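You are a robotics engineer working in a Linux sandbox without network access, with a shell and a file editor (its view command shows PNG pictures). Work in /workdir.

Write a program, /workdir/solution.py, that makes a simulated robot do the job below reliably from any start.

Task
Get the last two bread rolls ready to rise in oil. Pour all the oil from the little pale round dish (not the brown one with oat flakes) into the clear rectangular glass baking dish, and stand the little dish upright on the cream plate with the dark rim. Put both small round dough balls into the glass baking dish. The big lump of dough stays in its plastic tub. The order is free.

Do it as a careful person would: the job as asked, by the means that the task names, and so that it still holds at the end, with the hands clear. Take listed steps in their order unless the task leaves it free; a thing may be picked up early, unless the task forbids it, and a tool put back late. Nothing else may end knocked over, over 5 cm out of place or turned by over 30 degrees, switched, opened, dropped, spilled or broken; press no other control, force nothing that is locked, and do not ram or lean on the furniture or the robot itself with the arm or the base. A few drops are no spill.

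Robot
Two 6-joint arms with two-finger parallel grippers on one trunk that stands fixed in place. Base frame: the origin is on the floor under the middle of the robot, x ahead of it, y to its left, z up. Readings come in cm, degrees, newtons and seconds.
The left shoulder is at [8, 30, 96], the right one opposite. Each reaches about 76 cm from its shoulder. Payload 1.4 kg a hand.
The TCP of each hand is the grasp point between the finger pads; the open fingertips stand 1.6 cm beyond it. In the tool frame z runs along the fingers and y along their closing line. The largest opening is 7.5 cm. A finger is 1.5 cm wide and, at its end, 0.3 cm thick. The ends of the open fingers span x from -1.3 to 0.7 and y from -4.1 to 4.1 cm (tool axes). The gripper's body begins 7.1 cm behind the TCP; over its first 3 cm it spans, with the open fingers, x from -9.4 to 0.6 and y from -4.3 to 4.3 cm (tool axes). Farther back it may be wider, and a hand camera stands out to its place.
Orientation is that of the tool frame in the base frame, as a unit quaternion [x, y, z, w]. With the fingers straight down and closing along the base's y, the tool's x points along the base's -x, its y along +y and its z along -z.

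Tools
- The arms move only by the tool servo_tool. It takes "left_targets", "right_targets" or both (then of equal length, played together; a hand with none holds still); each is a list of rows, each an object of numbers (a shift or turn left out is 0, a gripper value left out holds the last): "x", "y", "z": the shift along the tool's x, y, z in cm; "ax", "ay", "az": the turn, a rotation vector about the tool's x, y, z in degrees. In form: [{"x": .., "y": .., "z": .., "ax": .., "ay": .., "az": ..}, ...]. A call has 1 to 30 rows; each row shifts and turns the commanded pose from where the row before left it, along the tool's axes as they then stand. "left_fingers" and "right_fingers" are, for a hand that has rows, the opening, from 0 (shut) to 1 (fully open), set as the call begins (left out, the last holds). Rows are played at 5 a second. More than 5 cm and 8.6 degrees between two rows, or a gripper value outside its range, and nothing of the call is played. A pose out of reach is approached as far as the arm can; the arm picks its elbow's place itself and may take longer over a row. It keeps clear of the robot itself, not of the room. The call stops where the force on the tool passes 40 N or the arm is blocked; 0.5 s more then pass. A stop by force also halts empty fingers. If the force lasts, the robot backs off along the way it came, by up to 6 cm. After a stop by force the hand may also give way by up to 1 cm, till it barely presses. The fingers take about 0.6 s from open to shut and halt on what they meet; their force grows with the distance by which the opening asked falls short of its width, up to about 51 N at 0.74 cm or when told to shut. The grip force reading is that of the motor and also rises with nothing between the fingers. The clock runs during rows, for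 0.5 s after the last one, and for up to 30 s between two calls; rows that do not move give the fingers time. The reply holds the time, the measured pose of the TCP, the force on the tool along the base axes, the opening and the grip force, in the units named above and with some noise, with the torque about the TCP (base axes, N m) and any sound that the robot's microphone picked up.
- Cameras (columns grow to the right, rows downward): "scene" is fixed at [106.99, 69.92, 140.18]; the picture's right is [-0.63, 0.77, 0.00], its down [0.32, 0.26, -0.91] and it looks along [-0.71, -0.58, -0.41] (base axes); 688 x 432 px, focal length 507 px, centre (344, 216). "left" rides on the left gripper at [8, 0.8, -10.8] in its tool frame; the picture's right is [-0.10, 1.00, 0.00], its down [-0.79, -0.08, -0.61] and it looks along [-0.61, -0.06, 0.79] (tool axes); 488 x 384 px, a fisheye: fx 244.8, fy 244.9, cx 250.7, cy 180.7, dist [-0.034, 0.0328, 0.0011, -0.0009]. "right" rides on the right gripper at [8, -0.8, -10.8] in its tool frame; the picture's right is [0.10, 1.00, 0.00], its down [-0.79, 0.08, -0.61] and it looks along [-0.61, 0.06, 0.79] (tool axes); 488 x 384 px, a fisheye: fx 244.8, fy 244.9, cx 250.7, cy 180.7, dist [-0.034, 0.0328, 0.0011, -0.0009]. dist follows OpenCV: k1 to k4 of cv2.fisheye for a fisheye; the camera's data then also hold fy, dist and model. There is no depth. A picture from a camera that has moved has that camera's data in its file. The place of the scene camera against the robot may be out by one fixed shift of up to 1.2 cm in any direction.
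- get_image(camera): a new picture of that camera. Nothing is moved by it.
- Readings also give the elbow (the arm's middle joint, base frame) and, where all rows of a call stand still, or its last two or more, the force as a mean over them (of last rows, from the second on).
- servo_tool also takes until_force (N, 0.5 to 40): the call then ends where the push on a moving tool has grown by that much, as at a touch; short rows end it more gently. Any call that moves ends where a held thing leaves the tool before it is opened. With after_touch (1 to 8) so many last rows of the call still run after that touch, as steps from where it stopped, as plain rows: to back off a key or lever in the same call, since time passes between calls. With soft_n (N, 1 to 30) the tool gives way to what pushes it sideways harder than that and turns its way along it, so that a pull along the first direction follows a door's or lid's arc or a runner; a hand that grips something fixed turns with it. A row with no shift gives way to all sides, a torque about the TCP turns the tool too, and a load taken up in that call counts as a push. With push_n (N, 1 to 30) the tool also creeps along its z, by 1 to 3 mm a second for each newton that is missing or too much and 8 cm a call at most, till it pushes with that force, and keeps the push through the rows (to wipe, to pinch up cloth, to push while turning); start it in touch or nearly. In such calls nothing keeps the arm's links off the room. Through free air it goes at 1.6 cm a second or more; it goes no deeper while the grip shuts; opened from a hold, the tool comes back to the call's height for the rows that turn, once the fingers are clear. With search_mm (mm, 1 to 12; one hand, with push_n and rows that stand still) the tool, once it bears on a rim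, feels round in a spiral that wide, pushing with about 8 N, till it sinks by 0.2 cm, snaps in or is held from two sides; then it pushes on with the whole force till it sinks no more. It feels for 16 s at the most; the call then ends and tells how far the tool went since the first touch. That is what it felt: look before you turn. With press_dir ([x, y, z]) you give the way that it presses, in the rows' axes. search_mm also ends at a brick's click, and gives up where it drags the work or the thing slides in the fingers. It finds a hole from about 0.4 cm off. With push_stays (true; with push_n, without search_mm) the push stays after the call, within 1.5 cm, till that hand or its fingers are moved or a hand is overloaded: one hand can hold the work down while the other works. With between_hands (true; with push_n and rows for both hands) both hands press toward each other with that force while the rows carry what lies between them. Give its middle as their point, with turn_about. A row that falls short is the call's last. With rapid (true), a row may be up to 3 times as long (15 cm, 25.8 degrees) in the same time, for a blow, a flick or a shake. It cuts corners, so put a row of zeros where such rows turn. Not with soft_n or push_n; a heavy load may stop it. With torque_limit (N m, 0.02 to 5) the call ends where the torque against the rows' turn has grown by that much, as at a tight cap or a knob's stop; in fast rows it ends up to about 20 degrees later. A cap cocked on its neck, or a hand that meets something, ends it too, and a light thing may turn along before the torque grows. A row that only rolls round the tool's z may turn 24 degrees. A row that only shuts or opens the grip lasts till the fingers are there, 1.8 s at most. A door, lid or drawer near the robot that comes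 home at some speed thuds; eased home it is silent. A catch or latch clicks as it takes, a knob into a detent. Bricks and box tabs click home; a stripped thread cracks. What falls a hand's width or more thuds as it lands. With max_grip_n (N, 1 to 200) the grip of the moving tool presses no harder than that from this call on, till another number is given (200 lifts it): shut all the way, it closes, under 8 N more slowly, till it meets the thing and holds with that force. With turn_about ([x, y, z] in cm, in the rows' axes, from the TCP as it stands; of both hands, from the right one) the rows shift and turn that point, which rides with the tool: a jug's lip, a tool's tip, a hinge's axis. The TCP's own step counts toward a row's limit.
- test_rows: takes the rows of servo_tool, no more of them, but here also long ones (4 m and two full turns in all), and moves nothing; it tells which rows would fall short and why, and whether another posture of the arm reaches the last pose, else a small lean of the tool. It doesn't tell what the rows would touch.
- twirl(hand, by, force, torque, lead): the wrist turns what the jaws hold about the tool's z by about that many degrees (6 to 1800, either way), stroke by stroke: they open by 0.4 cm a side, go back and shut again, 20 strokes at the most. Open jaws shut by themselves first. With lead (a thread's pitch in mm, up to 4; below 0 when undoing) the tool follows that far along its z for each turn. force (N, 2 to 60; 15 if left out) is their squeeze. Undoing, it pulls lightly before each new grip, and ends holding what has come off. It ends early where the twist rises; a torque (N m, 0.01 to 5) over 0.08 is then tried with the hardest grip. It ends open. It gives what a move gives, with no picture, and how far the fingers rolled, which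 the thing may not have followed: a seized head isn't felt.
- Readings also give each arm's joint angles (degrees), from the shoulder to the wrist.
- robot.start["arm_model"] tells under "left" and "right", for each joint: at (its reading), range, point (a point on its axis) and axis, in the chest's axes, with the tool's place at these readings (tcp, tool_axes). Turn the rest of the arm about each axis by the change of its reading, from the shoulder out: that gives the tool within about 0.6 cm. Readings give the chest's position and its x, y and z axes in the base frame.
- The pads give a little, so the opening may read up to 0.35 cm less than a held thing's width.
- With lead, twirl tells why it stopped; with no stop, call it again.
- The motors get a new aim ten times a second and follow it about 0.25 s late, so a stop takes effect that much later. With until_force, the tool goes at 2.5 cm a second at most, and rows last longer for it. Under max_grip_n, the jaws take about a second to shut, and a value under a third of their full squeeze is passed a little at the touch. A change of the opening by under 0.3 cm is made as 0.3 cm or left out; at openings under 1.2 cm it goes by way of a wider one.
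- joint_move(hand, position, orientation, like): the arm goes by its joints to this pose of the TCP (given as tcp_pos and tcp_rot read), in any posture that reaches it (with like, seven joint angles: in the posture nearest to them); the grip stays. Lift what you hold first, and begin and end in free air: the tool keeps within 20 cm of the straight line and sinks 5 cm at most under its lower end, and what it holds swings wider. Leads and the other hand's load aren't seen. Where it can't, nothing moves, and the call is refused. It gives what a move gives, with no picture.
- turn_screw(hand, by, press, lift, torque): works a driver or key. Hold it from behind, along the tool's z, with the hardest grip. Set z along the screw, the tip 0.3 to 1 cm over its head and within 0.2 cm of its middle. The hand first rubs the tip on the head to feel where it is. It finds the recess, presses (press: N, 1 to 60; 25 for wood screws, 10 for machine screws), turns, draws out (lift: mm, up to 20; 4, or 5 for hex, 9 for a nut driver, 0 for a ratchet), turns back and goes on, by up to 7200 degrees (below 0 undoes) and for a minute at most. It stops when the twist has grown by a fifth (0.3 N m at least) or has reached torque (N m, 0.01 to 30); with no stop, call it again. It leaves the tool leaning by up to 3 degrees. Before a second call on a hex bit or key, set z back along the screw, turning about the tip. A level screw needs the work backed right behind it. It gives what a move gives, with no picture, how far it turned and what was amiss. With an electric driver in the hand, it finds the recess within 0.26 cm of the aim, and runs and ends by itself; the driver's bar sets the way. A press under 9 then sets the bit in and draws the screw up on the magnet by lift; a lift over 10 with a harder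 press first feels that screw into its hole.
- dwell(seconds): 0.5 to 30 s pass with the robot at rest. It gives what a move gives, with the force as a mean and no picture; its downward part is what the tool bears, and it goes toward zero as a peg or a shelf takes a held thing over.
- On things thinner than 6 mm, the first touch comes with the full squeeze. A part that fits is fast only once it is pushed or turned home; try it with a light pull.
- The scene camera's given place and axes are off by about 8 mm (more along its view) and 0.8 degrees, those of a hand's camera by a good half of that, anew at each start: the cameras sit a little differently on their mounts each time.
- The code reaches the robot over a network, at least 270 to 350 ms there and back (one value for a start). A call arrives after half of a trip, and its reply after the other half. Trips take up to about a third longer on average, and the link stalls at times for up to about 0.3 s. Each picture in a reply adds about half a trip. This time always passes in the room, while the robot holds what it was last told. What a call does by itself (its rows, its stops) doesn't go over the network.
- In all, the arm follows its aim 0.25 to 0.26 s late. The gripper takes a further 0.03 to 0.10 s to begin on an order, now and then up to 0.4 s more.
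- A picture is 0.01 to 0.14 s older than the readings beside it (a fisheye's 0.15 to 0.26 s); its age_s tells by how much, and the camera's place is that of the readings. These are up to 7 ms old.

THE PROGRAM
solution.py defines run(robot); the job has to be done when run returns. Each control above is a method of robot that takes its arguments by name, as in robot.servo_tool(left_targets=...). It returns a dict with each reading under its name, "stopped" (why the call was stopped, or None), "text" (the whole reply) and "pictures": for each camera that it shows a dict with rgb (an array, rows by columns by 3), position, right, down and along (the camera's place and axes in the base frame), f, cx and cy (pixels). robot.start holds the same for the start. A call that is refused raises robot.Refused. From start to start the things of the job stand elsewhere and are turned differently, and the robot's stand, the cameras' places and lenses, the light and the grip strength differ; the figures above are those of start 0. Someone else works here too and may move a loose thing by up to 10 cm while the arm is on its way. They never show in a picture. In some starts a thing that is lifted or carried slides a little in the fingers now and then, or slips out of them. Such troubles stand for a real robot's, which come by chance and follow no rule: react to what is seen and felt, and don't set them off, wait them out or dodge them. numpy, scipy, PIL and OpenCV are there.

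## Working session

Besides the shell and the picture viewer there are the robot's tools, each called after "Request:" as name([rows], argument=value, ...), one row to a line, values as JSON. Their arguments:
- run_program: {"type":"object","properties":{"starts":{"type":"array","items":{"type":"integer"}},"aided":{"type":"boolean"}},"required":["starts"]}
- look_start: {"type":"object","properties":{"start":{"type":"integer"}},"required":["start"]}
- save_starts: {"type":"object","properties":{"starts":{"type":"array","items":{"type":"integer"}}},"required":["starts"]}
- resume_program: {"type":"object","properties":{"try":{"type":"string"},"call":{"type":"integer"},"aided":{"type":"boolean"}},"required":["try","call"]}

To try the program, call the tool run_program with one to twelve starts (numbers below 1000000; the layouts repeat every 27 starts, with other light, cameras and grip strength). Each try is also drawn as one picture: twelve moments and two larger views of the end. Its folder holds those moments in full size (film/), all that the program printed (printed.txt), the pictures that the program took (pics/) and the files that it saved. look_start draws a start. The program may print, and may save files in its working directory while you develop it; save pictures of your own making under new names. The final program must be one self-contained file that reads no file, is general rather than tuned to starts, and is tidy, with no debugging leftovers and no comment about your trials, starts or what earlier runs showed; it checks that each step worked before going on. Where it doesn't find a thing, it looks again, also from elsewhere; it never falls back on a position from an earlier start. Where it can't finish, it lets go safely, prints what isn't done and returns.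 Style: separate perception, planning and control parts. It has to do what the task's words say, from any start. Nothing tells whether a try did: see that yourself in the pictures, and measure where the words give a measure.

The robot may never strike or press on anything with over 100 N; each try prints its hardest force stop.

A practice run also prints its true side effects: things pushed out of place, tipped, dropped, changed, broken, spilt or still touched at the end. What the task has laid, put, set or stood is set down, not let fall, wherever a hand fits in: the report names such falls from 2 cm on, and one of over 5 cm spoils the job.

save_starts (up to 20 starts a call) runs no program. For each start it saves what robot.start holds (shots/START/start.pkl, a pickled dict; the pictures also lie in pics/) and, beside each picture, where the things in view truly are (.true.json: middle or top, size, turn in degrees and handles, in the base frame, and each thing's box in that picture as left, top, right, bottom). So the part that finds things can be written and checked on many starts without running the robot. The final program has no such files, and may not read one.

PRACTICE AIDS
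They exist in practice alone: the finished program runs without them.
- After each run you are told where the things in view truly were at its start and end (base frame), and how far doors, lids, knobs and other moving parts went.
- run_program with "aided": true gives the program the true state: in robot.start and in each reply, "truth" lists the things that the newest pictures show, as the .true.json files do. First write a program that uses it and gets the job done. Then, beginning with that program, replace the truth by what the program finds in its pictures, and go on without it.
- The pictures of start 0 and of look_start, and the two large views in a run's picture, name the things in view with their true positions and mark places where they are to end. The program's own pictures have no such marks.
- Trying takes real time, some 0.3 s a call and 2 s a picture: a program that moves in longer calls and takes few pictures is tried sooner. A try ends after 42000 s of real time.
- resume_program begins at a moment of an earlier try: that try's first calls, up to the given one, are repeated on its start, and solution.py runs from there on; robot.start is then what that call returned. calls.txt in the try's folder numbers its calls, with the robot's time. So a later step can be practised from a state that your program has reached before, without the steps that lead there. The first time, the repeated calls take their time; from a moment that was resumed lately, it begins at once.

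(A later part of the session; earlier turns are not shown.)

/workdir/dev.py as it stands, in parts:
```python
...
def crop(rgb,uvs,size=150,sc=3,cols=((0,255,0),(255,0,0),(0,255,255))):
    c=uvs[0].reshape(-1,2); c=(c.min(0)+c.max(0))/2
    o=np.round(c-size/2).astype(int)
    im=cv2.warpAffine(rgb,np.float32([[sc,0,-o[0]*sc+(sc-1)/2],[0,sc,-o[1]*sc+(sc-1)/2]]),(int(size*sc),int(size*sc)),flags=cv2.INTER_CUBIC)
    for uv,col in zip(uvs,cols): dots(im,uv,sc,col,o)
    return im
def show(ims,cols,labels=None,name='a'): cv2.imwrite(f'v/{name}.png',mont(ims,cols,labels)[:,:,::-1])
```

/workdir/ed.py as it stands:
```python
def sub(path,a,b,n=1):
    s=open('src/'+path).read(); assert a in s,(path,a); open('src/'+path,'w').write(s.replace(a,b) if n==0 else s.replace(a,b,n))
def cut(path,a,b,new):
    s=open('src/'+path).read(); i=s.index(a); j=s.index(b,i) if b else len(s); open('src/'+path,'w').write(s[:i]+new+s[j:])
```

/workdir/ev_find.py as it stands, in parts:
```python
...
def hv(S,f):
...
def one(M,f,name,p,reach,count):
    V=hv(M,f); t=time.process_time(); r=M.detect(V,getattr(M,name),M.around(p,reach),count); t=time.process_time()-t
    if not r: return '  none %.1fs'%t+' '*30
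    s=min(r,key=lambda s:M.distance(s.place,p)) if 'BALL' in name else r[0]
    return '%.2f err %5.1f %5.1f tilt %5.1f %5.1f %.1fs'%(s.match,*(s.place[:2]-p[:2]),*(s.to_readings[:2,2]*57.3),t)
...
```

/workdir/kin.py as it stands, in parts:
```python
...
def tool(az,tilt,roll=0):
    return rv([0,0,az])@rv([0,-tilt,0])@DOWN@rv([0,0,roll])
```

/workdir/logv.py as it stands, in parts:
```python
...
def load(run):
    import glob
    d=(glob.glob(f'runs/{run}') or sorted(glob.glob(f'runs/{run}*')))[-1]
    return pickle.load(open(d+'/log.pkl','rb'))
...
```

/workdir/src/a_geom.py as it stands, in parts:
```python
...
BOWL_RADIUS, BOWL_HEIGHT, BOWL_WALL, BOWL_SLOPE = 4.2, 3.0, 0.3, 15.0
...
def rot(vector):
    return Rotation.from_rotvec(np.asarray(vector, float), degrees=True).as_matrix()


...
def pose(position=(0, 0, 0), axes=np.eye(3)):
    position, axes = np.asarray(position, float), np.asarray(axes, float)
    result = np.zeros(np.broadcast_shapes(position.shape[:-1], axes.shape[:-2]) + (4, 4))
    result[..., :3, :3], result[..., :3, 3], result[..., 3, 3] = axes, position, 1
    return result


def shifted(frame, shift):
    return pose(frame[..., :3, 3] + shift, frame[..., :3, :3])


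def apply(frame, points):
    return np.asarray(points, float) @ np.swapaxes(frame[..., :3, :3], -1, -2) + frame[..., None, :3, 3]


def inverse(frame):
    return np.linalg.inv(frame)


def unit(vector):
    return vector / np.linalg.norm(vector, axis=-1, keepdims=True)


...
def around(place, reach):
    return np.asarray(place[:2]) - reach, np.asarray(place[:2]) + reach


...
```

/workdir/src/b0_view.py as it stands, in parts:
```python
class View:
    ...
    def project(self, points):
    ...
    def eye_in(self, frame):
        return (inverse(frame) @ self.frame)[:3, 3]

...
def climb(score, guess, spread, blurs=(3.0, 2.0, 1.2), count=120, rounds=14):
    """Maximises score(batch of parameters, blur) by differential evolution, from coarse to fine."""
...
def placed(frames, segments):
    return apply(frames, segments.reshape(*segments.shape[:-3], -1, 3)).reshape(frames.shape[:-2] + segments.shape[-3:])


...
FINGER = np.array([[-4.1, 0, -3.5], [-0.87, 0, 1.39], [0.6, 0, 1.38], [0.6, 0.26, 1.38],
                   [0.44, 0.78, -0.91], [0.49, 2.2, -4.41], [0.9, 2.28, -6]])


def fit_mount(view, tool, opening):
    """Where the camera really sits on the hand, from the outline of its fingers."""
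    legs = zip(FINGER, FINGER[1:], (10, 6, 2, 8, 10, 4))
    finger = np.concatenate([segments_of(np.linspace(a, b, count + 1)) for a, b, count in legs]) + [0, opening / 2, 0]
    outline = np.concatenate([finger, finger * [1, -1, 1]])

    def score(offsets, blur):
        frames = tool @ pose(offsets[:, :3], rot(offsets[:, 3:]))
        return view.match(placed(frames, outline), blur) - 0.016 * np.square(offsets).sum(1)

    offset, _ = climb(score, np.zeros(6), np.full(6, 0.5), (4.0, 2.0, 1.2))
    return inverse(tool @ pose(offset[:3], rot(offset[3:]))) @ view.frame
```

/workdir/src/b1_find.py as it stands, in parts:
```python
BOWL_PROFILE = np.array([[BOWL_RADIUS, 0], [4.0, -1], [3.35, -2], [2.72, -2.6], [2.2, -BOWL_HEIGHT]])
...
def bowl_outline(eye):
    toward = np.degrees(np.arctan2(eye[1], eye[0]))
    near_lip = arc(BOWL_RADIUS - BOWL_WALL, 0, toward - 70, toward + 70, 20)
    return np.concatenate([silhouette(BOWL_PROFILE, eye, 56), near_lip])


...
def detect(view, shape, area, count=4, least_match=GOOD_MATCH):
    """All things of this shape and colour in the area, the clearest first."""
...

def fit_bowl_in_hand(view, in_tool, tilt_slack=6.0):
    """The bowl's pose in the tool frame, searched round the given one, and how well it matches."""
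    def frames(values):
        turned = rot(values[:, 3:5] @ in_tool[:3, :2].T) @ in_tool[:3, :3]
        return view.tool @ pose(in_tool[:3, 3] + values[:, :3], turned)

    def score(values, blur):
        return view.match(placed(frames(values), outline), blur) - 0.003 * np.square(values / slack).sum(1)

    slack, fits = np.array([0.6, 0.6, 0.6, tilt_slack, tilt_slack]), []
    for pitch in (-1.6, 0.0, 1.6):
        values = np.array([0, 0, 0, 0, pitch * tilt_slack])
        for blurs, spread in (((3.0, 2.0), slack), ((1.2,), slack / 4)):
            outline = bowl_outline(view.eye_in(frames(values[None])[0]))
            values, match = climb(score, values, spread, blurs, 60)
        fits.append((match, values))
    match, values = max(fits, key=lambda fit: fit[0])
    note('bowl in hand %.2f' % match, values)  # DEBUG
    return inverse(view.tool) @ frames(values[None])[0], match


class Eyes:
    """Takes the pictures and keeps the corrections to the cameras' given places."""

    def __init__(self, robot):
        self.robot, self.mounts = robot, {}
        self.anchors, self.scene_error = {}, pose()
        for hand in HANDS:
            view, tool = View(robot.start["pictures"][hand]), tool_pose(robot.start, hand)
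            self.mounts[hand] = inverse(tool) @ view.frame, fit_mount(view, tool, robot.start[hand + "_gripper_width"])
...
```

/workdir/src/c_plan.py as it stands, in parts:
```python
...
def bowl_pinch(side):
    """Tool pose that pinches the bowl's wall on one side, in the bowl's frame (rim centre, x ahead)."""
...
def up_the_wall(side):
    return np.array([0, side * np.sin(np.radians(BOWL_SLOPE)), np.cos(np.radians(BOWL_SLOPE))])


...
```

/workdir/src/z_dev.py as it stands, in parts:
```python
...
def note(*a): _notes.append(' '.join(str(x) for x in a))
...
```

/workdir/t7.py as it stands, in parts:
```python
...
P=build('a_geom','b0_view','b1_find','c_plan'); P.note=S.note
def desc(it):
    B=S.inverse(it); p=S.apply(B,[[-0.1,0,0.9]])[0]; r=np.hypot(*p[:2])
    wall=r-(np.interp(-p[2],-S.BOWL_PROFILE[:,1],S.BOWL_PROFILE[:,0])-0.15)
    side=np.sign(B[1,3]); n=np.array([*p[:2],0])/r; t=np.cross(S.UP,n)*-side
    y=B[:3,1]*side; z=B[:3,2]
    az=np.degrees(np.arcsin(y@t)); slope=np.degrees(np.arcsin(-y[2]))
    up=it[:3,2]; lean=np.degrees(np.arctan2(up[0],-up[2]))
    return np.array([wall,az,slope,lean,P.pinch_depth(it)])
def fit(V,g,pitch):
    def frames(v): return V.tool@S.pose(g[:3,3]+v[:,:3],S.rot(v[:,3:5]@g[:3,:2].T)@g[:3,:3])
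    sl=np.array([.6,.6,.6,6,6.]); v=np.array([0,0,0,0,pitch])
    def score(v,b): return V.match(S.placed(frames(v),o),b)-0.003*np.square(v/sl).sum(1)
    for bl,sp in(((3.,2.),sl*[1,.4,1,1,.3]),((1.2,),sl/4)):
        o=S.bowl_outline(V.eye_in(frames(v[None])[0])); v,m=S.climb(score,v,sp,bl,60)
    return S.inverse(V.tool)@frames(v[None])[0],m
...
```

```bash
cd /workdir && cat t7.py && cat dev.py && cat ed.py mk.sh rs.py dg.sh pv.py && ls runs
```

```text
from ev_find import *
P=build('a_geom','b0_view','b1_find','c_plan'); P.note=S.note
def desc(it):
    B=S.inverse(it); p=S.apply(B,[[-0.1,0,0.9]])[0]; r=np.hypot(*p[:2])
    wall=r-(np.interp(-p[2],-S.BOWL_PROFILE[:,1],S.BOWL_PROFILE[:,0])-0.15)
    side=np.sign(B[1,3]); n=np.array([*p[:2],0])/r; t=np.cross(S.UP,n)*-side
    y=B[:3,1]*side; z=B[:3,2]
    az=np.degrees(np.arcsin(y@t)); slope=np.degrees(np.arcsin(-y[2]))
    up=it[:3,2]; lean=np.degrees(np.arctan2(up[0],-up[2]))
    return np.array([wall,az,slope,lean,P.pinch_depth(it)])
def fit(V,g,pitch):
    def frames(v): return V.tool@S.pose(g[:3,3]+v[:,:3],S.rot(v[:,3:5]@g[:3,:2].T)@g[:3,:3])
    sl=np.array([.6,.6,.6,6,6.]); v=np.array([0,0,0,0,pitch])
    def score(v,b): return V.match(S.placed(frames(v),o),b)-0.003*np.square(v/sl).sum(1)
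    for bl,sp in(((3.,2.),sl*[1,.4,1,1,.3]),((1.2,),sl/4)):
        o=S.bowl_outline(V.eye_in(frames(v[None])[0])); v,m=S.climb(score,v,sp,bl,60)
    return S.inverse(V.tool)@frames(v[None])[0],m
if __name__=='__main__':
  for run in sys.argv[1:]:
    print(run); k=0
    for f in frames(run,None,['left','right']):
        if not(f['tag'].endswith('watch_bowl') or f['tag']=='do_oil.pick_bowl'): continue
        V=hv(S,f); side=1 if f['cam']=='left' else -1
        if run.endswith('t17'): side=-side if f['cam']=='left' else side
        near=f['tag']=='do_oil.pick_bowl' and k%2==0; k+=f['tag']=='do_oil.pick_bowl'
        best=[]
        for side in(1,-1):
          g=S.inverse(S.shifted(P.bowl_pinch(side),3*near*P.up_the_wall(side)))
          best.append([fit(V,g,p) for p in(-8,-4,0,4,8)])
        r=max(best,key=lambda r:max(x[1] for x in r)); b=max(r,key=lambda x:x[1])
        print('  %3d %-8s op %.2f tilt %3s  %.2f'%(f['i'],f['tag'][:8],f['read'][f['cam']+'_gripper_width'],f['T']['bowl'].get('tilt',0),b[1]),desc(b[0]).round(1),' '.join('%.0f:%.2f'%(desc(x[0])[3],x[1]) for x in r))
import numpy as np,cv2,glob,pickle,sys
np.set_printoptions(precision=2,suppress=True,linewidth=200)
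from logv import load
from tags import tagged
from mont import mont
from data import tdict,shot
def build(*names):
    g={}
    import sys,types
    m=types.ModuleType('sol'); sys.modules['sol']=m
    exec('\n'.join(open(f'src/{n}.py').read() for n in names),m.__dict__)
    return m
def frames(pat,tags=None,cams=None):
    """yields dict per picture with the last readings"""
    for d in sorted(glob.glob(f'runs/{pat}')):
        try: L=pickle.load(open(d+'/log.pkl','rb'))
        except FileNotFoundError: continue
        last=L[0][2]; T={'balls':[]}
        for i,(n,k,o) in enumerate(L):
            if n in('servo_tool','dwell','joint_move'): last=o
            if n!='get_image': continue
            t=tdict(o.get('truth') or [])
            T=dict(T,**{a:b for a,b in t.items() if a!='balls' or len(b)==2})
            for c,p in o['pictures'].items():
                if (tags is None or k.get('tag') in tags) and (cams is None or c in cams):
                    yield dict(run=d[5:],i=i,tag=k.get('tag'),cam=c,pic=p,T=T,read=last,name=d.split('start')[1]+' '+str(k.get('tag'))+' '+c[0])
def tcp(S,f,hand=None):
    from scipy.spatial.transform import Rotation
    h=hand or f['cam']
    return S.pose(f['read'][h+'_tcp_pos'],Rotation.from_quat(f['read'][h+'_tcp_rot']).as_matrix())
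def dots(im,uv,sc=1,col=(0,255,0),off=(0,0)):
    for a,b in (uv-off+0.5)*sc-0.5:
        cv2.line(im,tuple(np.round(a*16).astype(int).tolist()),tuple(np.round((a+(b-a)*0.6)*16).astype(int).tolist()),col,1,cv2.LINE_AA,4)
def crop(rgb,uvs,size=150,sc=3,cols=((0,255,0),(255,0,0),(0,255,255))):
    c=uvs[0].reshape(-1,2); c=(c.min(0)+c.max(0))/2
    o=np.round(c-size/2).astype(int)
    im=cv2.warpAffine(rgb,np.float32([[sc,0,-o[0]*sc+(sc-1)/2],[0,sc,-o[1]*sc+(sc-1)/2]]),(int(size*sc),int(size*sc)),flags=cv2.INTER_CUBIC)
    for uv,col in zip(uvs,cols): dots(im,uv,sc,col,o)
    return im
def show(ims,cols,labels=None,name='a'): cv2.imwrite(f'v/{name}.png',mont(ims,cols,labels)[:,:,::-1])
def sub(path,a,b,n=1):
    s=open('src/'+path).read(); assert a in s,(path,a); open('src/'+path,'w').write(s.replace(a,b) if n==0 else s.replace(a,b,n))
def cut(path,a,b,new):
    s=open('src/'+path).read(); i=s.index(a); j=s.index(b,i) if b else len(s); open('src/'+path,'w').write(s[:i]+new+s[j:])
#!/bin/bash
cd /workdir
if [ "$1" = final ]; then cat src/a_geom.py src/b0_view.py src/b1_find.py src/c_plan.py src/d_ctrl.py src/e_job.py | grep -v '# DEBUG$' > solution.py
else cat src/a_geom.py src/b0_view.py src/b1_find.py src/c_plan.py src/d_ctrl.py src/e_job.py src/z_dev.py > solution.py; fi
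python -c "import solution" && wc -l solution.py
# rs.py RUNPREFIX : short summary of runs
import sys,glob,re,pickle,numpy as np
from data import tdict
for d in sorted(glob.glob(f'runs/{sys.argv[1]}*'),key=lambda s:(s[:8],int(s.split('start')[1]))):
    try: txt=open(d+'/dbg.txt').read().split('\n')
    except FileNotFoundError: continue
    L=pickle.load(open(d+'/log.pkl','rb'))
    t=[o['time_s'] for n,k,o in L if 'time_s' in o][-1]
    carry=[];depth=[]
    for l in txt:
        m=re.search(r'oil d \[(.*?)\]( tilt (\d+))?',l)
        if m and 'watch_bowl' in l: carry.append('%.1f/%s'%(float(m[1].split(',')[2]),m[3] or 0))
        if l.startswith('depth'): depth.append(l[6:])
    print(d[5:],'t=%.0f'%t,'| bowl z/tilt',' '.join(carry),'| depth',' '.join(depth))
    print('    ',' '.join(l[:60] for l in txt if l.startswith(('oil tint','pour '))),'| dough',' '.join('%.0f/%.0f'%tuple(map(float,l.split()[3:5])) for l in txt if l.startswith('dough in')))
    for l in txt:
        if l.startswith(('MISHAP','Traceback')) or 'heard' in l: print('     !',l[:60] if 'heard' not in l else l[:14]+l[l.index('heard'):])
#!/bin/bash
# dg.sh RUN PATTERN BEFORE AFTER
sed -e 's/_run_code\.//; s/|glass \[[^]]*\]//; s/|side  \[[^]]*\]//' runs/$1/dbg.txt | grep -v "^detect plate scene\|^detect glass dish scene" | grep -B$3 -A$4 -m${5:-1} "$2" | cut -c1-${6:-200}
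# pv.py RUN i j k ...   montage of logged pictures
from dev import *
L=pickle.load(open(glob.glob('runs/'+sys.argv[1])[0]+'/log.pkl','rb')); ims=[];lab=[]
zoom='z' in sys.argv
for i in [int(a) for a in sys.argv[2:] if a!='z']:
    for c,p in L[i][2]['pictures'].items():
        im=p['rgb']
        im=cv2.resize(im[60:250,150:350],None,fx=2,fy=2,interpolation=cv2.INTER_CUBIC) if zoom else cv2.resize(im,(488,384)) if len(sys.argv)>4 else im
        ims.append(im);lab.append('%d %s'%(i,L[i][1].get('tag','').split('.')[-1]))
show(ims,min(len(ims),4),lab)
003_start17
004_start4
005_start4
006_start4
007_start0
007_start10
007_start14
007_start17
007_start19
007_start2
007_start22
007_start3
008_start3
009_start3
010_start3
011_start22
012_start0
012_start22
013_start0
013_start17
013_start22
013_start3
014_start11
014_start17
014_start22
014_start3
014_start5
014_start8
```

```bash
cd /workdir && cat ev_find.py | head -60; cat ev_plan.py
```

```text
from dev import *
import time,types
def load_src(d):
    m=types.ModuleType('sol'+d[-1]); sys.modules[m.__name__]=m
    exec('\n'.join(open(f'{d}/{n}.py').read() for n in('a_geom','b0_view','b1_find')),m.__dict__); m.note=lambda *a:None; return m
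O=load_src('old/src2'); S=load_src('src')
mounts={}
def hv(S,f):
    if f['cam']=='scene': return S.View(f['pic'])
    key=(f['run'],f['cam']); h=f['cam']
    if key not in mounts:
        s=pickle.load(open(f'runs/{f["run"]}/log.pkl','rb'))[0][2]
        T=S.tool_pose(s,h); V=S.View(s['pictures'][h])
        mounts[key]=(S.inverse(T)@V.frame,S.fit_mount(V,T,s[h+'_gripper_width']))
    n,m=mounts[key]; V=S.View(f['pic']); V.tool=V.frame@S.inverse(n); V.frame=V.tool@m
    return V
def one(M,f,name,p,reach,count):
    V=hv(M,f); t=time.process_time(); r=M.detect(V,getattr(M,name),M.around(p,reach),count); t=time.process_time()-t
    if not r: return '  none %.1fs'%t+' '*30
    s=min(r,key=lambda s:M.distance(s.place,p)) if 'BALL' in name else r[0]
    return '%.2f err %5.1f %5.1f tilt %5.1f %5.1f %.1fs'%(s.match,*(s.place[:2]-p[:2]),*(s.to_readings[:2,2]*57.3),t)
if __name__=='__main__':
  import collections; print(collections.Counter(f['tag'] for f in frames('0*',None,['left','right'])))
from dev import *
import time
S=build('a_geom','c_plan')
lean=float(sys.argv[1]); S.PINCH_LEAN=lean
for i in range(27):
    s,T=shot(i); g=T['glass']
    W=S.World(np.array(T['bowl']['centre'][:2]),np.array(T['plate']['centre'][:2]),np.array([*g['centre'][:2],(g['yaw']+90)%180-90]),[np.array(b['centre'][:2]) for b in T['balls']])
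    line='%2d b%s p%s g%s'%(i,W.bowl.round(),W.plate.round(),W.glass.round()); t0=time.time()
    for h in('left','right'):
        K=S.Kinematics(s,h)
        for side in(-1,1):
            a=S.plan_bowl_pick(K,W,side)[1]; b=S.plan_pour(K,W.glass,S.bowl_pinch(side))[1]; c=S.plan_bowl_place(K,W,S.bowl_pinch(side))
            line+=' |%s%+d %4.1f %4.1f %4.1f'%(h[0],side,min(a,9),b,min(c[1],9))
    print(line,'%.1fs'%(time.time()-t0),flush=True)
```

```bash
cd /workdir && python - <<'E'
import pickle
L=pickle.load(open('runs/014_start11/log.pkl','rb'))
for i,(n,k,o) in enumerate(L[:70]):
    if n=='get_image' and 'watch_bowl' in k['tag']:
        print(i,k['tag'],[t for t in o['truth'] if t['name']=='oil dish'])
E
./dg.sh 014_start11 "pick_bowl" 3 45 1 170
```

```text
23 pick_bowl.watch_bowl [{'name': 'oil dish', 'centre': [40.0, -11.2, 91.6], 'size': [8.5, 8.3, 3.0], 'yaw': -42.0, 'tilt': 3, 'foot_top_z': [89.9, 93.4]}]
26 pick_bowl.watch_bowl [{'name': 'oil dish', 'centre': [38.8, -9.4, 91.8], 'size': [8.5, 8.3, 3.0], 'yaw': -42.0, 'tilt': 8, 'foot_top_z': [89.5, 94.1]}]
29 pick_bowl.watch_bowl [{'name': 'oil dish', 'centre': [38.8, -8.5, 100.1], 'size': [8.5, 8.3, 3.0], 'yaw': -43.0, 'tilt': 9, 'foot_top_z': [98.0, 102.3]}]
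63 pick_bowl.watch_bowl [{'name': 'oil dish', 'centre': [38.8, -10.5, 91.8], 'size': [8.5, 8.3, 3.0], 'yaw': -46.0, 'tilt': 5, 'foot_top_z': [89.8, 93.8]}]
66 pick_bowl.watch_bowl [{'name': 'oil dish', 'centre': [39.1, -10.4, 93.4], 'size': [8.5, 8.3, 3.0], 'yaw': -46.0, 'tilt': 1, 'foot_top_z': [91.8, 95.0]}]
69 pick_bowl.watch_bowl [{'name': 'oil dish', 'centre': [39.1, -10.6, 99.6], 'size': [8.5, 8.3, 3.0], 'yaw': -46.0, 'tilt': 1, 'foot_top_z': [98.0, 101.2]}]
ratings {('left', -1): 14.0, ('left', 1): 14.1, ('right', -1): 12.6, ('right', 1): 13.1}
  right t=29.7 aim [ 28. -46. 112.] lag [ 0.    0.15 -0.07] [-0.1  0.  -0. ] open 7.50 F [-0.1, 2.3, -3.2] 
  left t=36.3 aim [42.55 -5.87 98.75] lag [0.24 0.3  0.83] [-0.3 -0.5  0.3] open 2.59 F [-0.2, -0.4, 0.9] 
PIC #15 left do_oil.pick_bowl.hover_over_bowl dough [48.0, 40.9, 91.5]|dough [60.9, 41.1, 91.5]|oil d [40.1, -11.2, 91.5]
detect oil dish hand [('0.87*', [40.1, -11.2, 0.0]), ('0.87', [40.1, -11.2, 0.0]), ('0.62', [41.2, -13.6, 0.0])] [1.49 1.74] [ 39.97 -11.36  93.43]
PIC #16 scene pick_bowl.hover_over_bowl.anchor dough [48.0, 40.9, 91.5]|dough [60.9, 41.1, 91.5]|oil d [40.1, -11.2, 91.5]
detect oil dish scene [('0.73*', [39.4, -10.8, 0.0]), ('0.73', [39.4, -10.8, 0.0])]
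scene error [ 0.01  0.15 -0.01 -0.29 -0.11 -0.1 ]
PIC #17 scene pick_bowl.hover_over_bowl.glance dough [48.0, 40.9, 91.5]|dough [60.9, 41.1, 91.5]|oil d [40.1, -11.2, 91.5]
  left t=40.9 aim [42.03 -7.39 95.29] lag [0.18 0.22 0.71] [-0.1 -0.6  0.3] open 2.59 F [0.1, 2.0, 1.2] 
PIC #19 left do_oil.pick_bowl dough [48.0, 40.9, 91.5]|dough [60.9, 41.1, 91.5]|oil d [40.1, -11.2, 91.5]
bowl in hand 0.84 [ 0.04  0.07  0.01  0.39 -0.2 ]
  left t=43.7 aim [41.64 -7.88 92.46] lag [0.24 0.24 0.73] [-0.4 -0.4  0. ] open 2.59 F [1.0, -0.1, 1.7] 
PIC #21 left do_oil.pick_bowl dough [48.0, 40.9, 91.5]|dough [60.9, 41.1, 91.5]|oil d [40.1, -11.2, 91.5]
bowl in hand 0.56 [ 0.01 -0.02  0.2  -1.06  0.26]
  left t=46.3 aim [41.64 -7.88 92.46] lag [0.39 0.09 0.84] [-0.6 -0.7  0.1] open 0.34 F [-1.0, 1.1, 1.2] 
PIC #23 left do_oil.pick_bowl.watch_bowl dough [48.0, 40.9, 91.5]|dough [60.9, 41.1, 91.5]|oil d [40.0, -11.2, 91.6] tilt 3
bowl in hand 0.61 [-0.88 -1.26  1.02  5.64  5.06]
depth 2.00
  left t=49.1 aim [41.09 -6.03 93.36] lag [ 0.24 -0.22 -0.19] [ 0.3 -0.4 -0.1] open 0.34 F [4.6, -4.8, 1.9] 
  left t=50.6 aim [41.24 -5.72 94.39] lag [-0.11  0.13 -1.16] [ 1.6  0.7 -0. ] open 0.34 F [4.1, -3.0, -1.6] 
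PIC #26 left do_oil.pick_bowl.watch_bowl dough [48.0, 40.9, 91.5]|dough [60.9, 41.1, 91.5]|oil d [38.8, -9.4, 91.8] tilt 8
bowl in hand 0.50 [ 0.27 -0.02  1.5  -7.03  5.42]
depth 0.47
  left t=55.1 aim [ 41.03  -5.1  103.16] lag [ 0.02  0.54 -1.88] [1.8 2.4 0.1] open 0.34 F [-3.1, 3.4, -4.6] 
  left t=56.6 aim [ 40.9   -5.52 103.87] lag [-0.15  0.54 -1.89] [ 2.3  2.5 -0. ] open 0.34 F [1.8, -0.8, -3.6] 
PIC #29 left do_oil.pick_bowl.watch_bowl dough [48.0, 40.9, 91.5]|dough [60.9, 41.1, 91.5]|oil d [38.8, -8.5, 100.1] tilt 9
bowl in hand 0.55 [ 0.25  1.05 -0.87  2.25 -4.34]
depth 0.57
PIC #30 scene do_oil.pour.glance dough [48.0, 40.9, 91.5]|dough [60.9, 41.1, 91.5]|oil d [38.8, -8.5, 100.1] tilt 9
pour [ 62.08  20.25  30.12   5.12 -95.  ] 8.935720147217387
  left t=61.7 aim [41.13 -6.9  96.68] lag [-0.08  0.63 -0.37] [1.5 0.3 0.1] open 0.34 F [-1.5, 3.1, -0.6] 
  left t=63.2 aim [41.06 -7.   96.08] lag [-0.21  0.69 -0.68] [1.4 0.3 0.2] open 0.34 F [-2.8, 2.4, -1.6] 
  left t=64.7 aim [41.19 -7.06 95.48] lag [-0.27  0.73 -0.63] [1.6 0.7 0.3] open 0.34 F [-1.0, 2.1, 0.2] 
  left t=66.1 aim [41.25 -7.1  94.88] lag [-0.04  0.54 -0.23] [1.3 0.5 0.3] open 0.34 F [-0.4, 0.7, 0.6] 
  left t=67.6 aim [41.02 -6.9  94.28] lag [-0.09  0.53 -0.43] [1.3 0.6 0.2] open 0.34 F [0.8, -1.0, 1.4] 
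  left t=69.0 aim [41.07 -6.9  93.68] lag [-0.15  0.49 -0.21] [0.8 0.4 0.2] open 0.34 F [0.3, 0.0, 1.2] 
  left t=70.5 aim [41.13 -6.86 93.08] lag [-0.07  0.34  0.32] [0.4 0.1 0.2] open 0.34 F [-3.7, 2.8, 0.5] 
  left t=72.0 aim [41.04 -6.71 92.48] lag [0.18 0.06 0.85] [-0.4 -0.6  0.2] open 0.34 F [-2.7, 2.8, 2.8] 
  left t=73.4 aim [41.04 -6.71 93.33] lag [0.06 0.04 0.06] [-0.3 -0.3 -0. ] open 0.34 F [-2.5, 1.9, -1.0] 
  left t=74.9 aim [41.04 -6.71 93.33] lag [0.08 0.05 0.05] [-0.3 -0.2  0.1] open 2.64 F [-1.4, 3.1, -0.7] 
  left t=77.3 aim [ 41.78  -5.65 100.12] lag [ 0.06 -0.09 -1.03] [0.5 0.9 0.3] open 2.64 F [0.3, 0.2, -2.1] 
MISHAP the oil dish hangs by its very rim
  left t=83.9 aim [ 28.  46. 112.] lag [ 0.21 -0.04 -0.01] [-0.4 -0.5 -0.2] open 2.64 F [-1.5, -2.9, -3.5] 
PIC #43 scene do_oil.search dough [48.0, 40.9, 91.5]|dough [60.9, 41.1, 91.5]|oil d [39.1, -10.4, 91.5]
  right t=90.1 aim [ 49.83 -10.41 109.  ] lag [ 0.11 -0.36  0.28] [ 0.  -0.5 -0.3] open 7.50 F [-4.4, -2.9, -3.3] 
PIC #45 right do_oil.search.look_down_on dough [48.0, 40.9, 91.5]|dough [60.9, 41.1, 91.5]|oil d [39.1, -10.4, 91.5]
detect plate hand [('0.91*', [62.2, -4.5, 0.0]), ('0.91', [62.1, -4.4, 0.0]), ('0.91', [62.1, -4.4, 0.0]), ('0.91', [62.1, -4.4, 0.0])] [-1.97 -2.5 ] [62.75 -3.73 92.62]
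PIC #46 scene do_oil.search.anchor dough [48.0, 40.9, 91.5]|dough [60.9, 41.1, 91.5]|oil d [39.1, -10.4, 91.5]
```

```bash
cd /workdir && cat > t8.py <<'E'
from t7 import *
ims=[];lab=[]
for run in sys.argv[1:]:
    k=0
    for f in frames(run,None,['left','right']):
        if not(f['tag'].endswith('watch_bowl') or f['tag']=='do_oil.pick_bowl'): continue
        if k>=6: break
        V=hv(S,f); near=k==0; k+=1
        if k==1:
            best=[]
            for side in(1,-1):
                g=S.inverse(S.shifted(P.bowl_pinch(side),3*near*P.up_the_wall(side))); best.append((fit(V,g,0)[1],side))
            side=max(best)[1]
        g=S.inverse(S.shifted(P.bowl_pinch(side),3*near*P.up_the_wall(side)))
        it,m=fit(V,g,0); F=V.tool@it
        uv=V.project(S.placed(F,S.bowl_outline(V.eye_in(F))))
        ims.append(crop(V.rgb,[uv],200,1.6)); lab.append('%d %.2f eye z %.1f'%(f['i'],m,V.eye_in(F)[2]))
show(ims,6,lab)
E
python t8.py 014_start11 014_start8 014_start22
```

```text
(no output)
```

View /workdir/v/a.png

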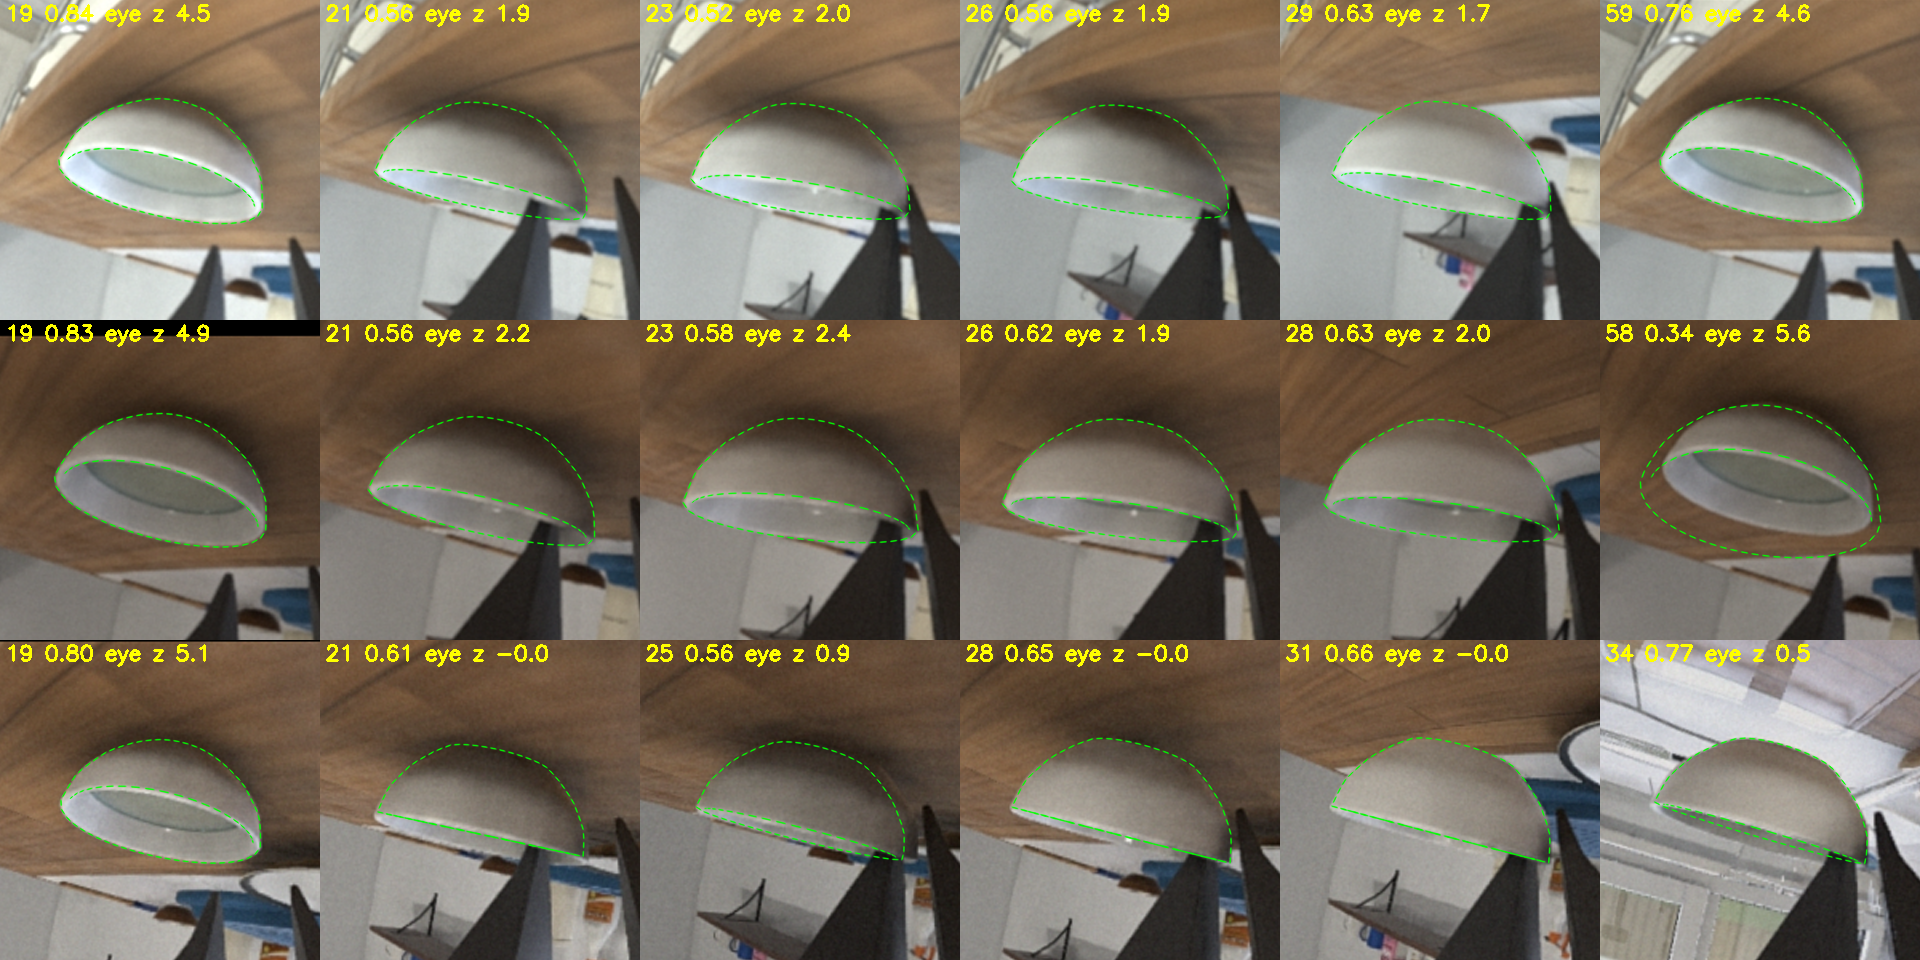

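```bash
cd /workdir && cp -r src old/src3 && python - <<'E'
from ed import *
cut('b1_find.py','def fit_bowl_in_hand','class Eyes','''def pinch_misfit(in_tool):
    """How far a bowl's wall is from lying between the pads (cm), and from lying flat on them (degrees)."""
    tool = inverse(in_tool)
    pad = apply(tool, [PAD])[..., 0, :]
    wall = np.interp(-pad[..., 2], -BOWL_PROFILE[:, 1], BOWL_PROFILE[:, 0]) - BOWL_WALL / 2
    askew = np.cross(unit(pad), tool[..., :3, 1])[..., 2]
    return np.stack([np.linalg.norm(pad[..., :2], axis=-1) - wall, np.degrees(askew)], -1)


def fit_bowl_in_hand(view, in_tool, pinched):
    """The bowl's pose in the tool frame near the given one, how well it matches, and how much better than that one."""
    def poses(values):
        tilt = rot(np.outer(values[:, 3], unit(np.cross([0, 1, 0], in_tool[:3, 2]))) + np.outer(values[:, 4], [0, 1, 0]))
        return pose(in_tool[:3, 3] + values[:, :3], tilt @ in_tool[:3, :3])

    def score(values, blur):
        doubts = np.column_stack([values / slack, pinched * pinch_misfit(poses(values)) / (0.08, 3.0)])
        return view.match(placed(view.tool @ poses(values), outline), blur) - 0.003 * np.square(doubts).sum(1)

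    values, slack = np.zeros(5), np.array([0.5, 0.5, 0.5, 4.0 if pinched else 2.0, 1.2])
    for blurs, spread in (((3.0, 2.0), slack), ((1.2,), slack / 4)):
        outline = bowl_outline(view.eye_in(view.tool @ poses(values[None])[0]))
        values, match = climb(score, values, spread, blurs, 80)
    note('bowl in hand %.2f gain %.2f' % (match, match - score(np.zeros((1, 5)), 1.2)[0]), values)  # DEBUG
    return poses(values[None])[0], match


''')
sub('b0_view.py','def fit_mount','PAD = np.array([-0.25, 0.0, 0.75])\n\n\ndef fit_mount')
sub('b0_view.py','[0.9, 2.28, -6]])\n\n\nPAD','[0.9, 2.28, -6]])\nPAD')
E
cat > t9.py <<'E'
from t7 import *
def tiltof(F): return np.degrees(np.arccos(np.clip(F[2,2]/np.linalg.norm(F[:3,2]),-1,1)))
for run in sys.argv[1:]:
    print(run); k=0; hov=None
    for f in frames(run,None,['left','right']):
        if f['tag'].endswith('hover_over_bowl'): hov=f; k=0; continue
        if not(f['tag'].endswith('watch_bowl') or f['tag']=='do_oil.pick_bowl' or f['tag']=='do_oil.stand_bowl_on_plate'): continue
        V=hv(S,f)
        if k==0:
            H=hv(S,hov); seen=S.detect(H,S.BOWL,S.around(hov['T']['bowl']['centre'],4),3)[0]; bowl=seen.frame; lev=None
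        if k<2:
            it,m=S.fit_bowl_in_hand(V,S.inverse(V.tool)@bowl,False); bowl=V.tool@it; lev=bowl[:3,2]
        else:
            it,m=S.fit_bowl_in_hand(V,it,True)
        k+=1
        up=(V.tool@it)[:3,2]
        print('  %3d %-8s op %.2f true tilt %3s est %5.1f  %.2f'%(f['i'],f['tag'][:8],f['read'][f['cam']+'_gripper_width'],f['T']['bowl'].get('tilt',0),np.degrees(np.arccos(min(1,up@lev))),m),desc(it).round(1),S.pinch_misfit(it))
E
python t9.py 014_start11 014_start8 014_start22 & python t9.py 014_start3 014_start5 014_start17 > /tmp/b.txt; wait; cat /tmp/b.txt
```

```text
014_start11
   19 do_oil.p op 2.59 true tilt   0 est   0.0  0.84 [  0.3  -1.   14.7 -45.   -1.5] [0.37 0.83]
   21 do_oil.p op 2.59 true tilt   0 est   0.0  0.56 [ -0.1   1.   14.3 -45.2   1.1] [-0.05 -1.04]
   23 pick_bow op 0.34 true tilt   3 est   3.1  0.51 [ -0.1  -2.8  11.2 -46.    0.9] [-0.09  2.71]
   26 pick_bow op 0.34 true tilt   8 est   8.6  0.57 [ -0.1  -2.1  11.1 -46.7   0.9] [-0.02  1.98]
   29 pick_bow op 0.34 true tilt   9 est   9.2  0.63 [ -0.1  -4.4  13.2 -46.1   1.1] [-0.09  4.32]
   59 do_oil.p op 2.64 true tilt   0 est   0.0  0.84 [  0.5  -0.5  14.9 -45.3  -1.6] [0.52 0.44]
   61 do_oil.p op 2.64 true tilt   0 est   0.0  0.56 [ -0.2  -0.6  15.3 -46.    1.3] [-0.2   0.52]
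   63 pick_bow op 0.66 true tilt   5 est   5.6  0.54 [ -0.   -4.3   9.9 -43.9   1.4] [-0.03  4.27]
   66 pick_bow op 0.66 true tilt   1 est   1.5  0.61 [ -0.   -4.3   9.6 -44.6   1.3] [-0.04  4.25]
   69 pick_bow op 0.66 true tilt   1 est   1.3  0.67 [ -0.   -4.    9.9 -44.8   1.3] [-0.05  4.  ]
   73 pour.wat op 0.66 true tilt   2 est   3.0  0.61 [ -0.1  -1.7  10.  -45.1   1.3] [-0.07  1.64]
   76 pour.wat op 0.65 true tilt   2 est   0.8  0.72 [ -0.   -1.9  10.1 -45.    1.3] [-0.05  1.89]
   79 pour.wat op 0.65 true tilt   3 est   5.2  0.66 [ -0.1  -4.3   9.5 -44.2   1.4] [-0.11  4.26]
   84 pour.wat op 0.65 true tilt 109 est 108.4  0.66 [ -0.1  -2.9   8.9 -44.4   1.3] [-0.15  2.91]
   86 stand_bo op 0.65 true tilt   4 est   4.8  0.61 [ -0.1  -0.8   9.7 -45.1   1.3] [-0.11  0.77]
   91 do_oil.s op 0.63 true tilt   1 est   2.0  0.64 [  0.   -2.1   9.4 -44.5   1.3] [-0.01  2.11]
014_start8
   19 do_oil.p op 2.62 true tilt   0 est   0.0  0.84 [  0.9  -1.2  15.6 -45.6  -1.6] [0.92 1.  ]
   21 do_oil.p op 2.62 true tilt   0 est   0.0  0.55 [  0.1  -1.1  14.6 -44.8   1.3] [0.12 1.12]
   23 pick_bow op 0.70 true tilt   6 est   6.4  0.57 [ -0.   -1.8   7.9 -44.2   1.3] [-0.03  1.84]
   26 pick_bow op 0.70 true tilt   1 est   2.4  0.62 [ -0.   -3.3   9.2 -45.5   1.4] [-0.05  3.2 ]
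   28 pick_bow op 0.70 true tilt   1 est   2.2  0.63 [ -0.   -2.8   9.3 -45.6   1.4] [-0.03  2.73]
   58 do_oil.p op 2.58 true tilt   0 est   0.0  0.84 [  0.7   0.1  15.3 -45.1  -1.4] [ 0.78 -0.08]
   60 do_oil.p op 2.58 true tilt   0 est   0.0  0.52 [  0.    0.4  14.3 -45.6   1.1] [ 0.04 -0.39]
   62 pick_bow op 0.42 true tilt   2 est   1.6  0.48 [ -0.1  -2.4  12.9 -46.6   1.1] [-0.05  2.28]
   65 pick_bow op 0.42 true tilt   7 est   5.5  0.55 [ -0.1  -2.8  13.4 -46.9   1.1] [-0.07  2.67]
   67 pick_bow op 0.42 true tilt   2 est   1.0  0.62 [ -0.1  -2.4  13.7 -46.8   1.1] [-0.08  2.29]
   71 pour.wat op 0.42 true tilt   1 est   1.1  0.66 [ -0.1  -2.4  14.1 -46.7   1.1] [-0.12  2.25]
   76 pour.wat op 0.40 true tilt 113 est 111.8  0.65 [ -0.1  -3.5  13.8 -46.2   1.1] [-0.11  3.37]
   78 stand_bo op 0.40 true tilt   1 est   1.5  0.66 [ -0.1  -2.2  14.  -46.7   1.1] [-0.1   2.12]
   83 do_oil.s op 0.40 true tilt   1 est   1.5  0.63 [ -0.1  -2.5  14.6 -46.5   1.1] [-0.04  2.44]
014_start22
   19 do_oil.p op 2.62 true tilt   0 est   0.0  0.81 [  0.5   1.8  14.3 -44.1  -1.9] [ 0.52 -1.5 ]
   21 do_oil.p op 2.62 true tilt   0 est   0.0  0.60 [ -0.2  -1.7  14.6 -44.3   1.4] [-0.14  1.68]
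   25 pick_bow op 0.88 true tilt   1 est   2.7  0.52 [  0.   -7.1  17.1 -45.    1.9] [-0.03  6.78]
   28 pick_bow op 0.88 true tilt   8 est   9.0  0.58 [ -0.   -7.1  16.2 -46.5   1.8] [0.   6.77]
   31 pick_bow op 0.88 true tilt   3 est   4.4  0.64 [ -0.   -7.   16.4 -46.6   1.7] [-0.   6.7]
   34 pour.wat op 0.84 true tilt   2 est   9.1  0.63 [  0.1   3.5  21.3 -49.8   1.6] [ 0.13 -3.65]
   39 pour.wat op 0.84 true tilt 112 est 115.6  0.71 [  0.1   1.4  20.4 -48.4   1.6] [ 0.1  -1.55]
   41 stand_bo op 0.84 true tilt   2 est   9.5  0.67 [  0.1   4.3  21.1 -50.1   1.6] [ 0.14 -4.42]
   46 do_oil.s op 0.84 true tilt   2 est  10.3  0.57 [  0.    5.5  21.6 -49.8   1.6] [ 0.05 -5.58]
   51 do_oil.s op 0.84 true tilt   7 est  12.7  0.66 [  0.    1.2  20.4 -48.1   1.7] [ 0.05 -1.33]
   56 do_oil.s op 0.84 true tilt   3 est  10.3  0.57 [  0.    5.4  21.6 -49.9   1.6] [ 0.08 -5.5 ]
014_start3
   21 do_oil.p op 2.63 true tilt   0 est   0.0  0.84 [  0.4  -6.4  15.6 -45.2  -1.8] [0.47 5.37]
   25 do_oil.p op 2.63 true tilt   0 est   0.0  0.54 [  0.1   0.6  13.8 -43.8   1.5] [ 0.08 -0.57]
   28 pick_bow op 0.34 true tilt   2 est   1.3  0.53 [ -0.1  -2.9  12.8 -45.    1.1] [-0.06  2.88]
   31 pick_bow op 0.34 true tilt   1 est   1.4  0.57 [ -0.1  -2.3  12.  -44.2   0.9] [-0.04  2.32]
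   33 pick_bow op 0.34 true tilt   1 est   0.9  0.65 [ -0.1  -3.2  13.8 -45.6   1.1] [-0.07  3.12]
   37 pour.wat op 0.33 true tilt   1 est   5.3  0.66 [ -0.1  -2.8  14.4 -45.7   1.1] [-0.1   2.71]
   42 pour.wat op 0.33 true tilt 108 est 113.3  0.70 [ -0.1  -2.9  13.9 -45.1   1.1] [-0.12  2.9 ]
   44 stand_bo op 0.33 true tilt   1 est   5.3  0.65 [ -0.1  -1.8  13.8 -45.5   1. ] [-0.05  1.71]
   49 do_oil.s op 0.33 true tilt   3 est   4.7  0.64 [ -0.   -1.8  14.  -45.1   1. ] [0.01 1.77]
014_start5
   19 do_oil.p op 2.62 true tilt   0 est   0.0  0.79 [  0.4  -5.9  16.4 -45.9  -1.3] [0.44 5.11]
   21 do_oil.p op 2.62 true tilt   0 est   0.0  0.63 [ -0.1   2.8  18.1 -50.4   1.2] [-0.08 -2.99]
   24 pick_bow op 0.65 true tilt   5 est   5.2  0.60 [  0.1   1.2  13.  -50.9   1.3] [ 0.08 -1.48]
   27 pick_bow op 0.65 true tilt   4 est   5.1  0.62 [  0.1   4.4  14.4 -50.9   1.2] [ 0.13 -4.65]
   29 pick_bow op 0.65 true tilt   3 est   2.7  0.58 [  0.   -0.4  13.6 -49.    1.3] [0.05 0.15]
   32 pour.wat op 0.65 true tilt   4 est   5.4  0.69 [  0.2   4.   15.  -50.5   1.3] [ 0.17 -4.21]
   37 pour.wat op 0.62 true tilt 112 est 113.6  0.62 [  0.1   5.7  13.6 -51.1   1.2] [ 0.13 -5.93]
   39 stand_bo op 0.25 true tilt   6 est   6.5  0.56 [  0.1   4.7  16.8 -48.8   0.7] [ 0.15 -4.8 ]
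   44 do_oil.s op 0.25 true tilt   2 est   2.5  0.64 [  0.   -0.6  14.6 -45.4   0.8] [0.07 0.53]
   49 do_oil.s op 0.25 true tilt   5 est   2.1  0.67 [  0.   -1.   14.5 -45.1   0.8] [0.07 1.  ]
014_start17
   19 do_oil.p op 2.59 true tilt   0 est   0.0  0.75 [  0.7  -6.1  15.2 -47.6  -1.3] [0.77 5.31]
   21 do_oil.p op 2.59 true tilt   0 est   0.0  0.64 [ -0.1  -4.1  14.7 -46.8   1.3] [-0.09  3.95]
   24 pick_bow op 0.84 true tilt   1 est   5.2  0.58 [  0.1  -2.   17.9 -51.    1.7] [0.1 1.6]
   27 pick_bow op 0.84 true tilt   2 est   4.5  0.74 [  0.   -6.4  16.2 -49.2   1.7] [0.02 5.98]
   29 pick_bow op 0.84 true tilt   1 est   6.8  0.65 [  0.   -2.   17.5 -51.5   1.7] [0.04 1.64]
   32 pour.wat op 0.84 true tilt   4 est   8.5  0.66 [  0.   -0.6  17.5 -51.6   1.6] [0.04 0.28]
   37 pour.wat op 0.84 true tilt 114 est 110.2  0.62 [  0.    0.   18.5 -51.5   1.6] [ 0.04 -0.34]
   39 stand_bo op 0.84 true tilt   3 est   7.8  0.68 [  0.1  -2.1  17.5 -51.7   1.6] [0.09 1.69]
   44 do_oil.s op 0.84 true tilt   2 est   7.0  0.70 [  0.   -1.8  18.4 -51.2   1.7] [0.05 1.45]
```

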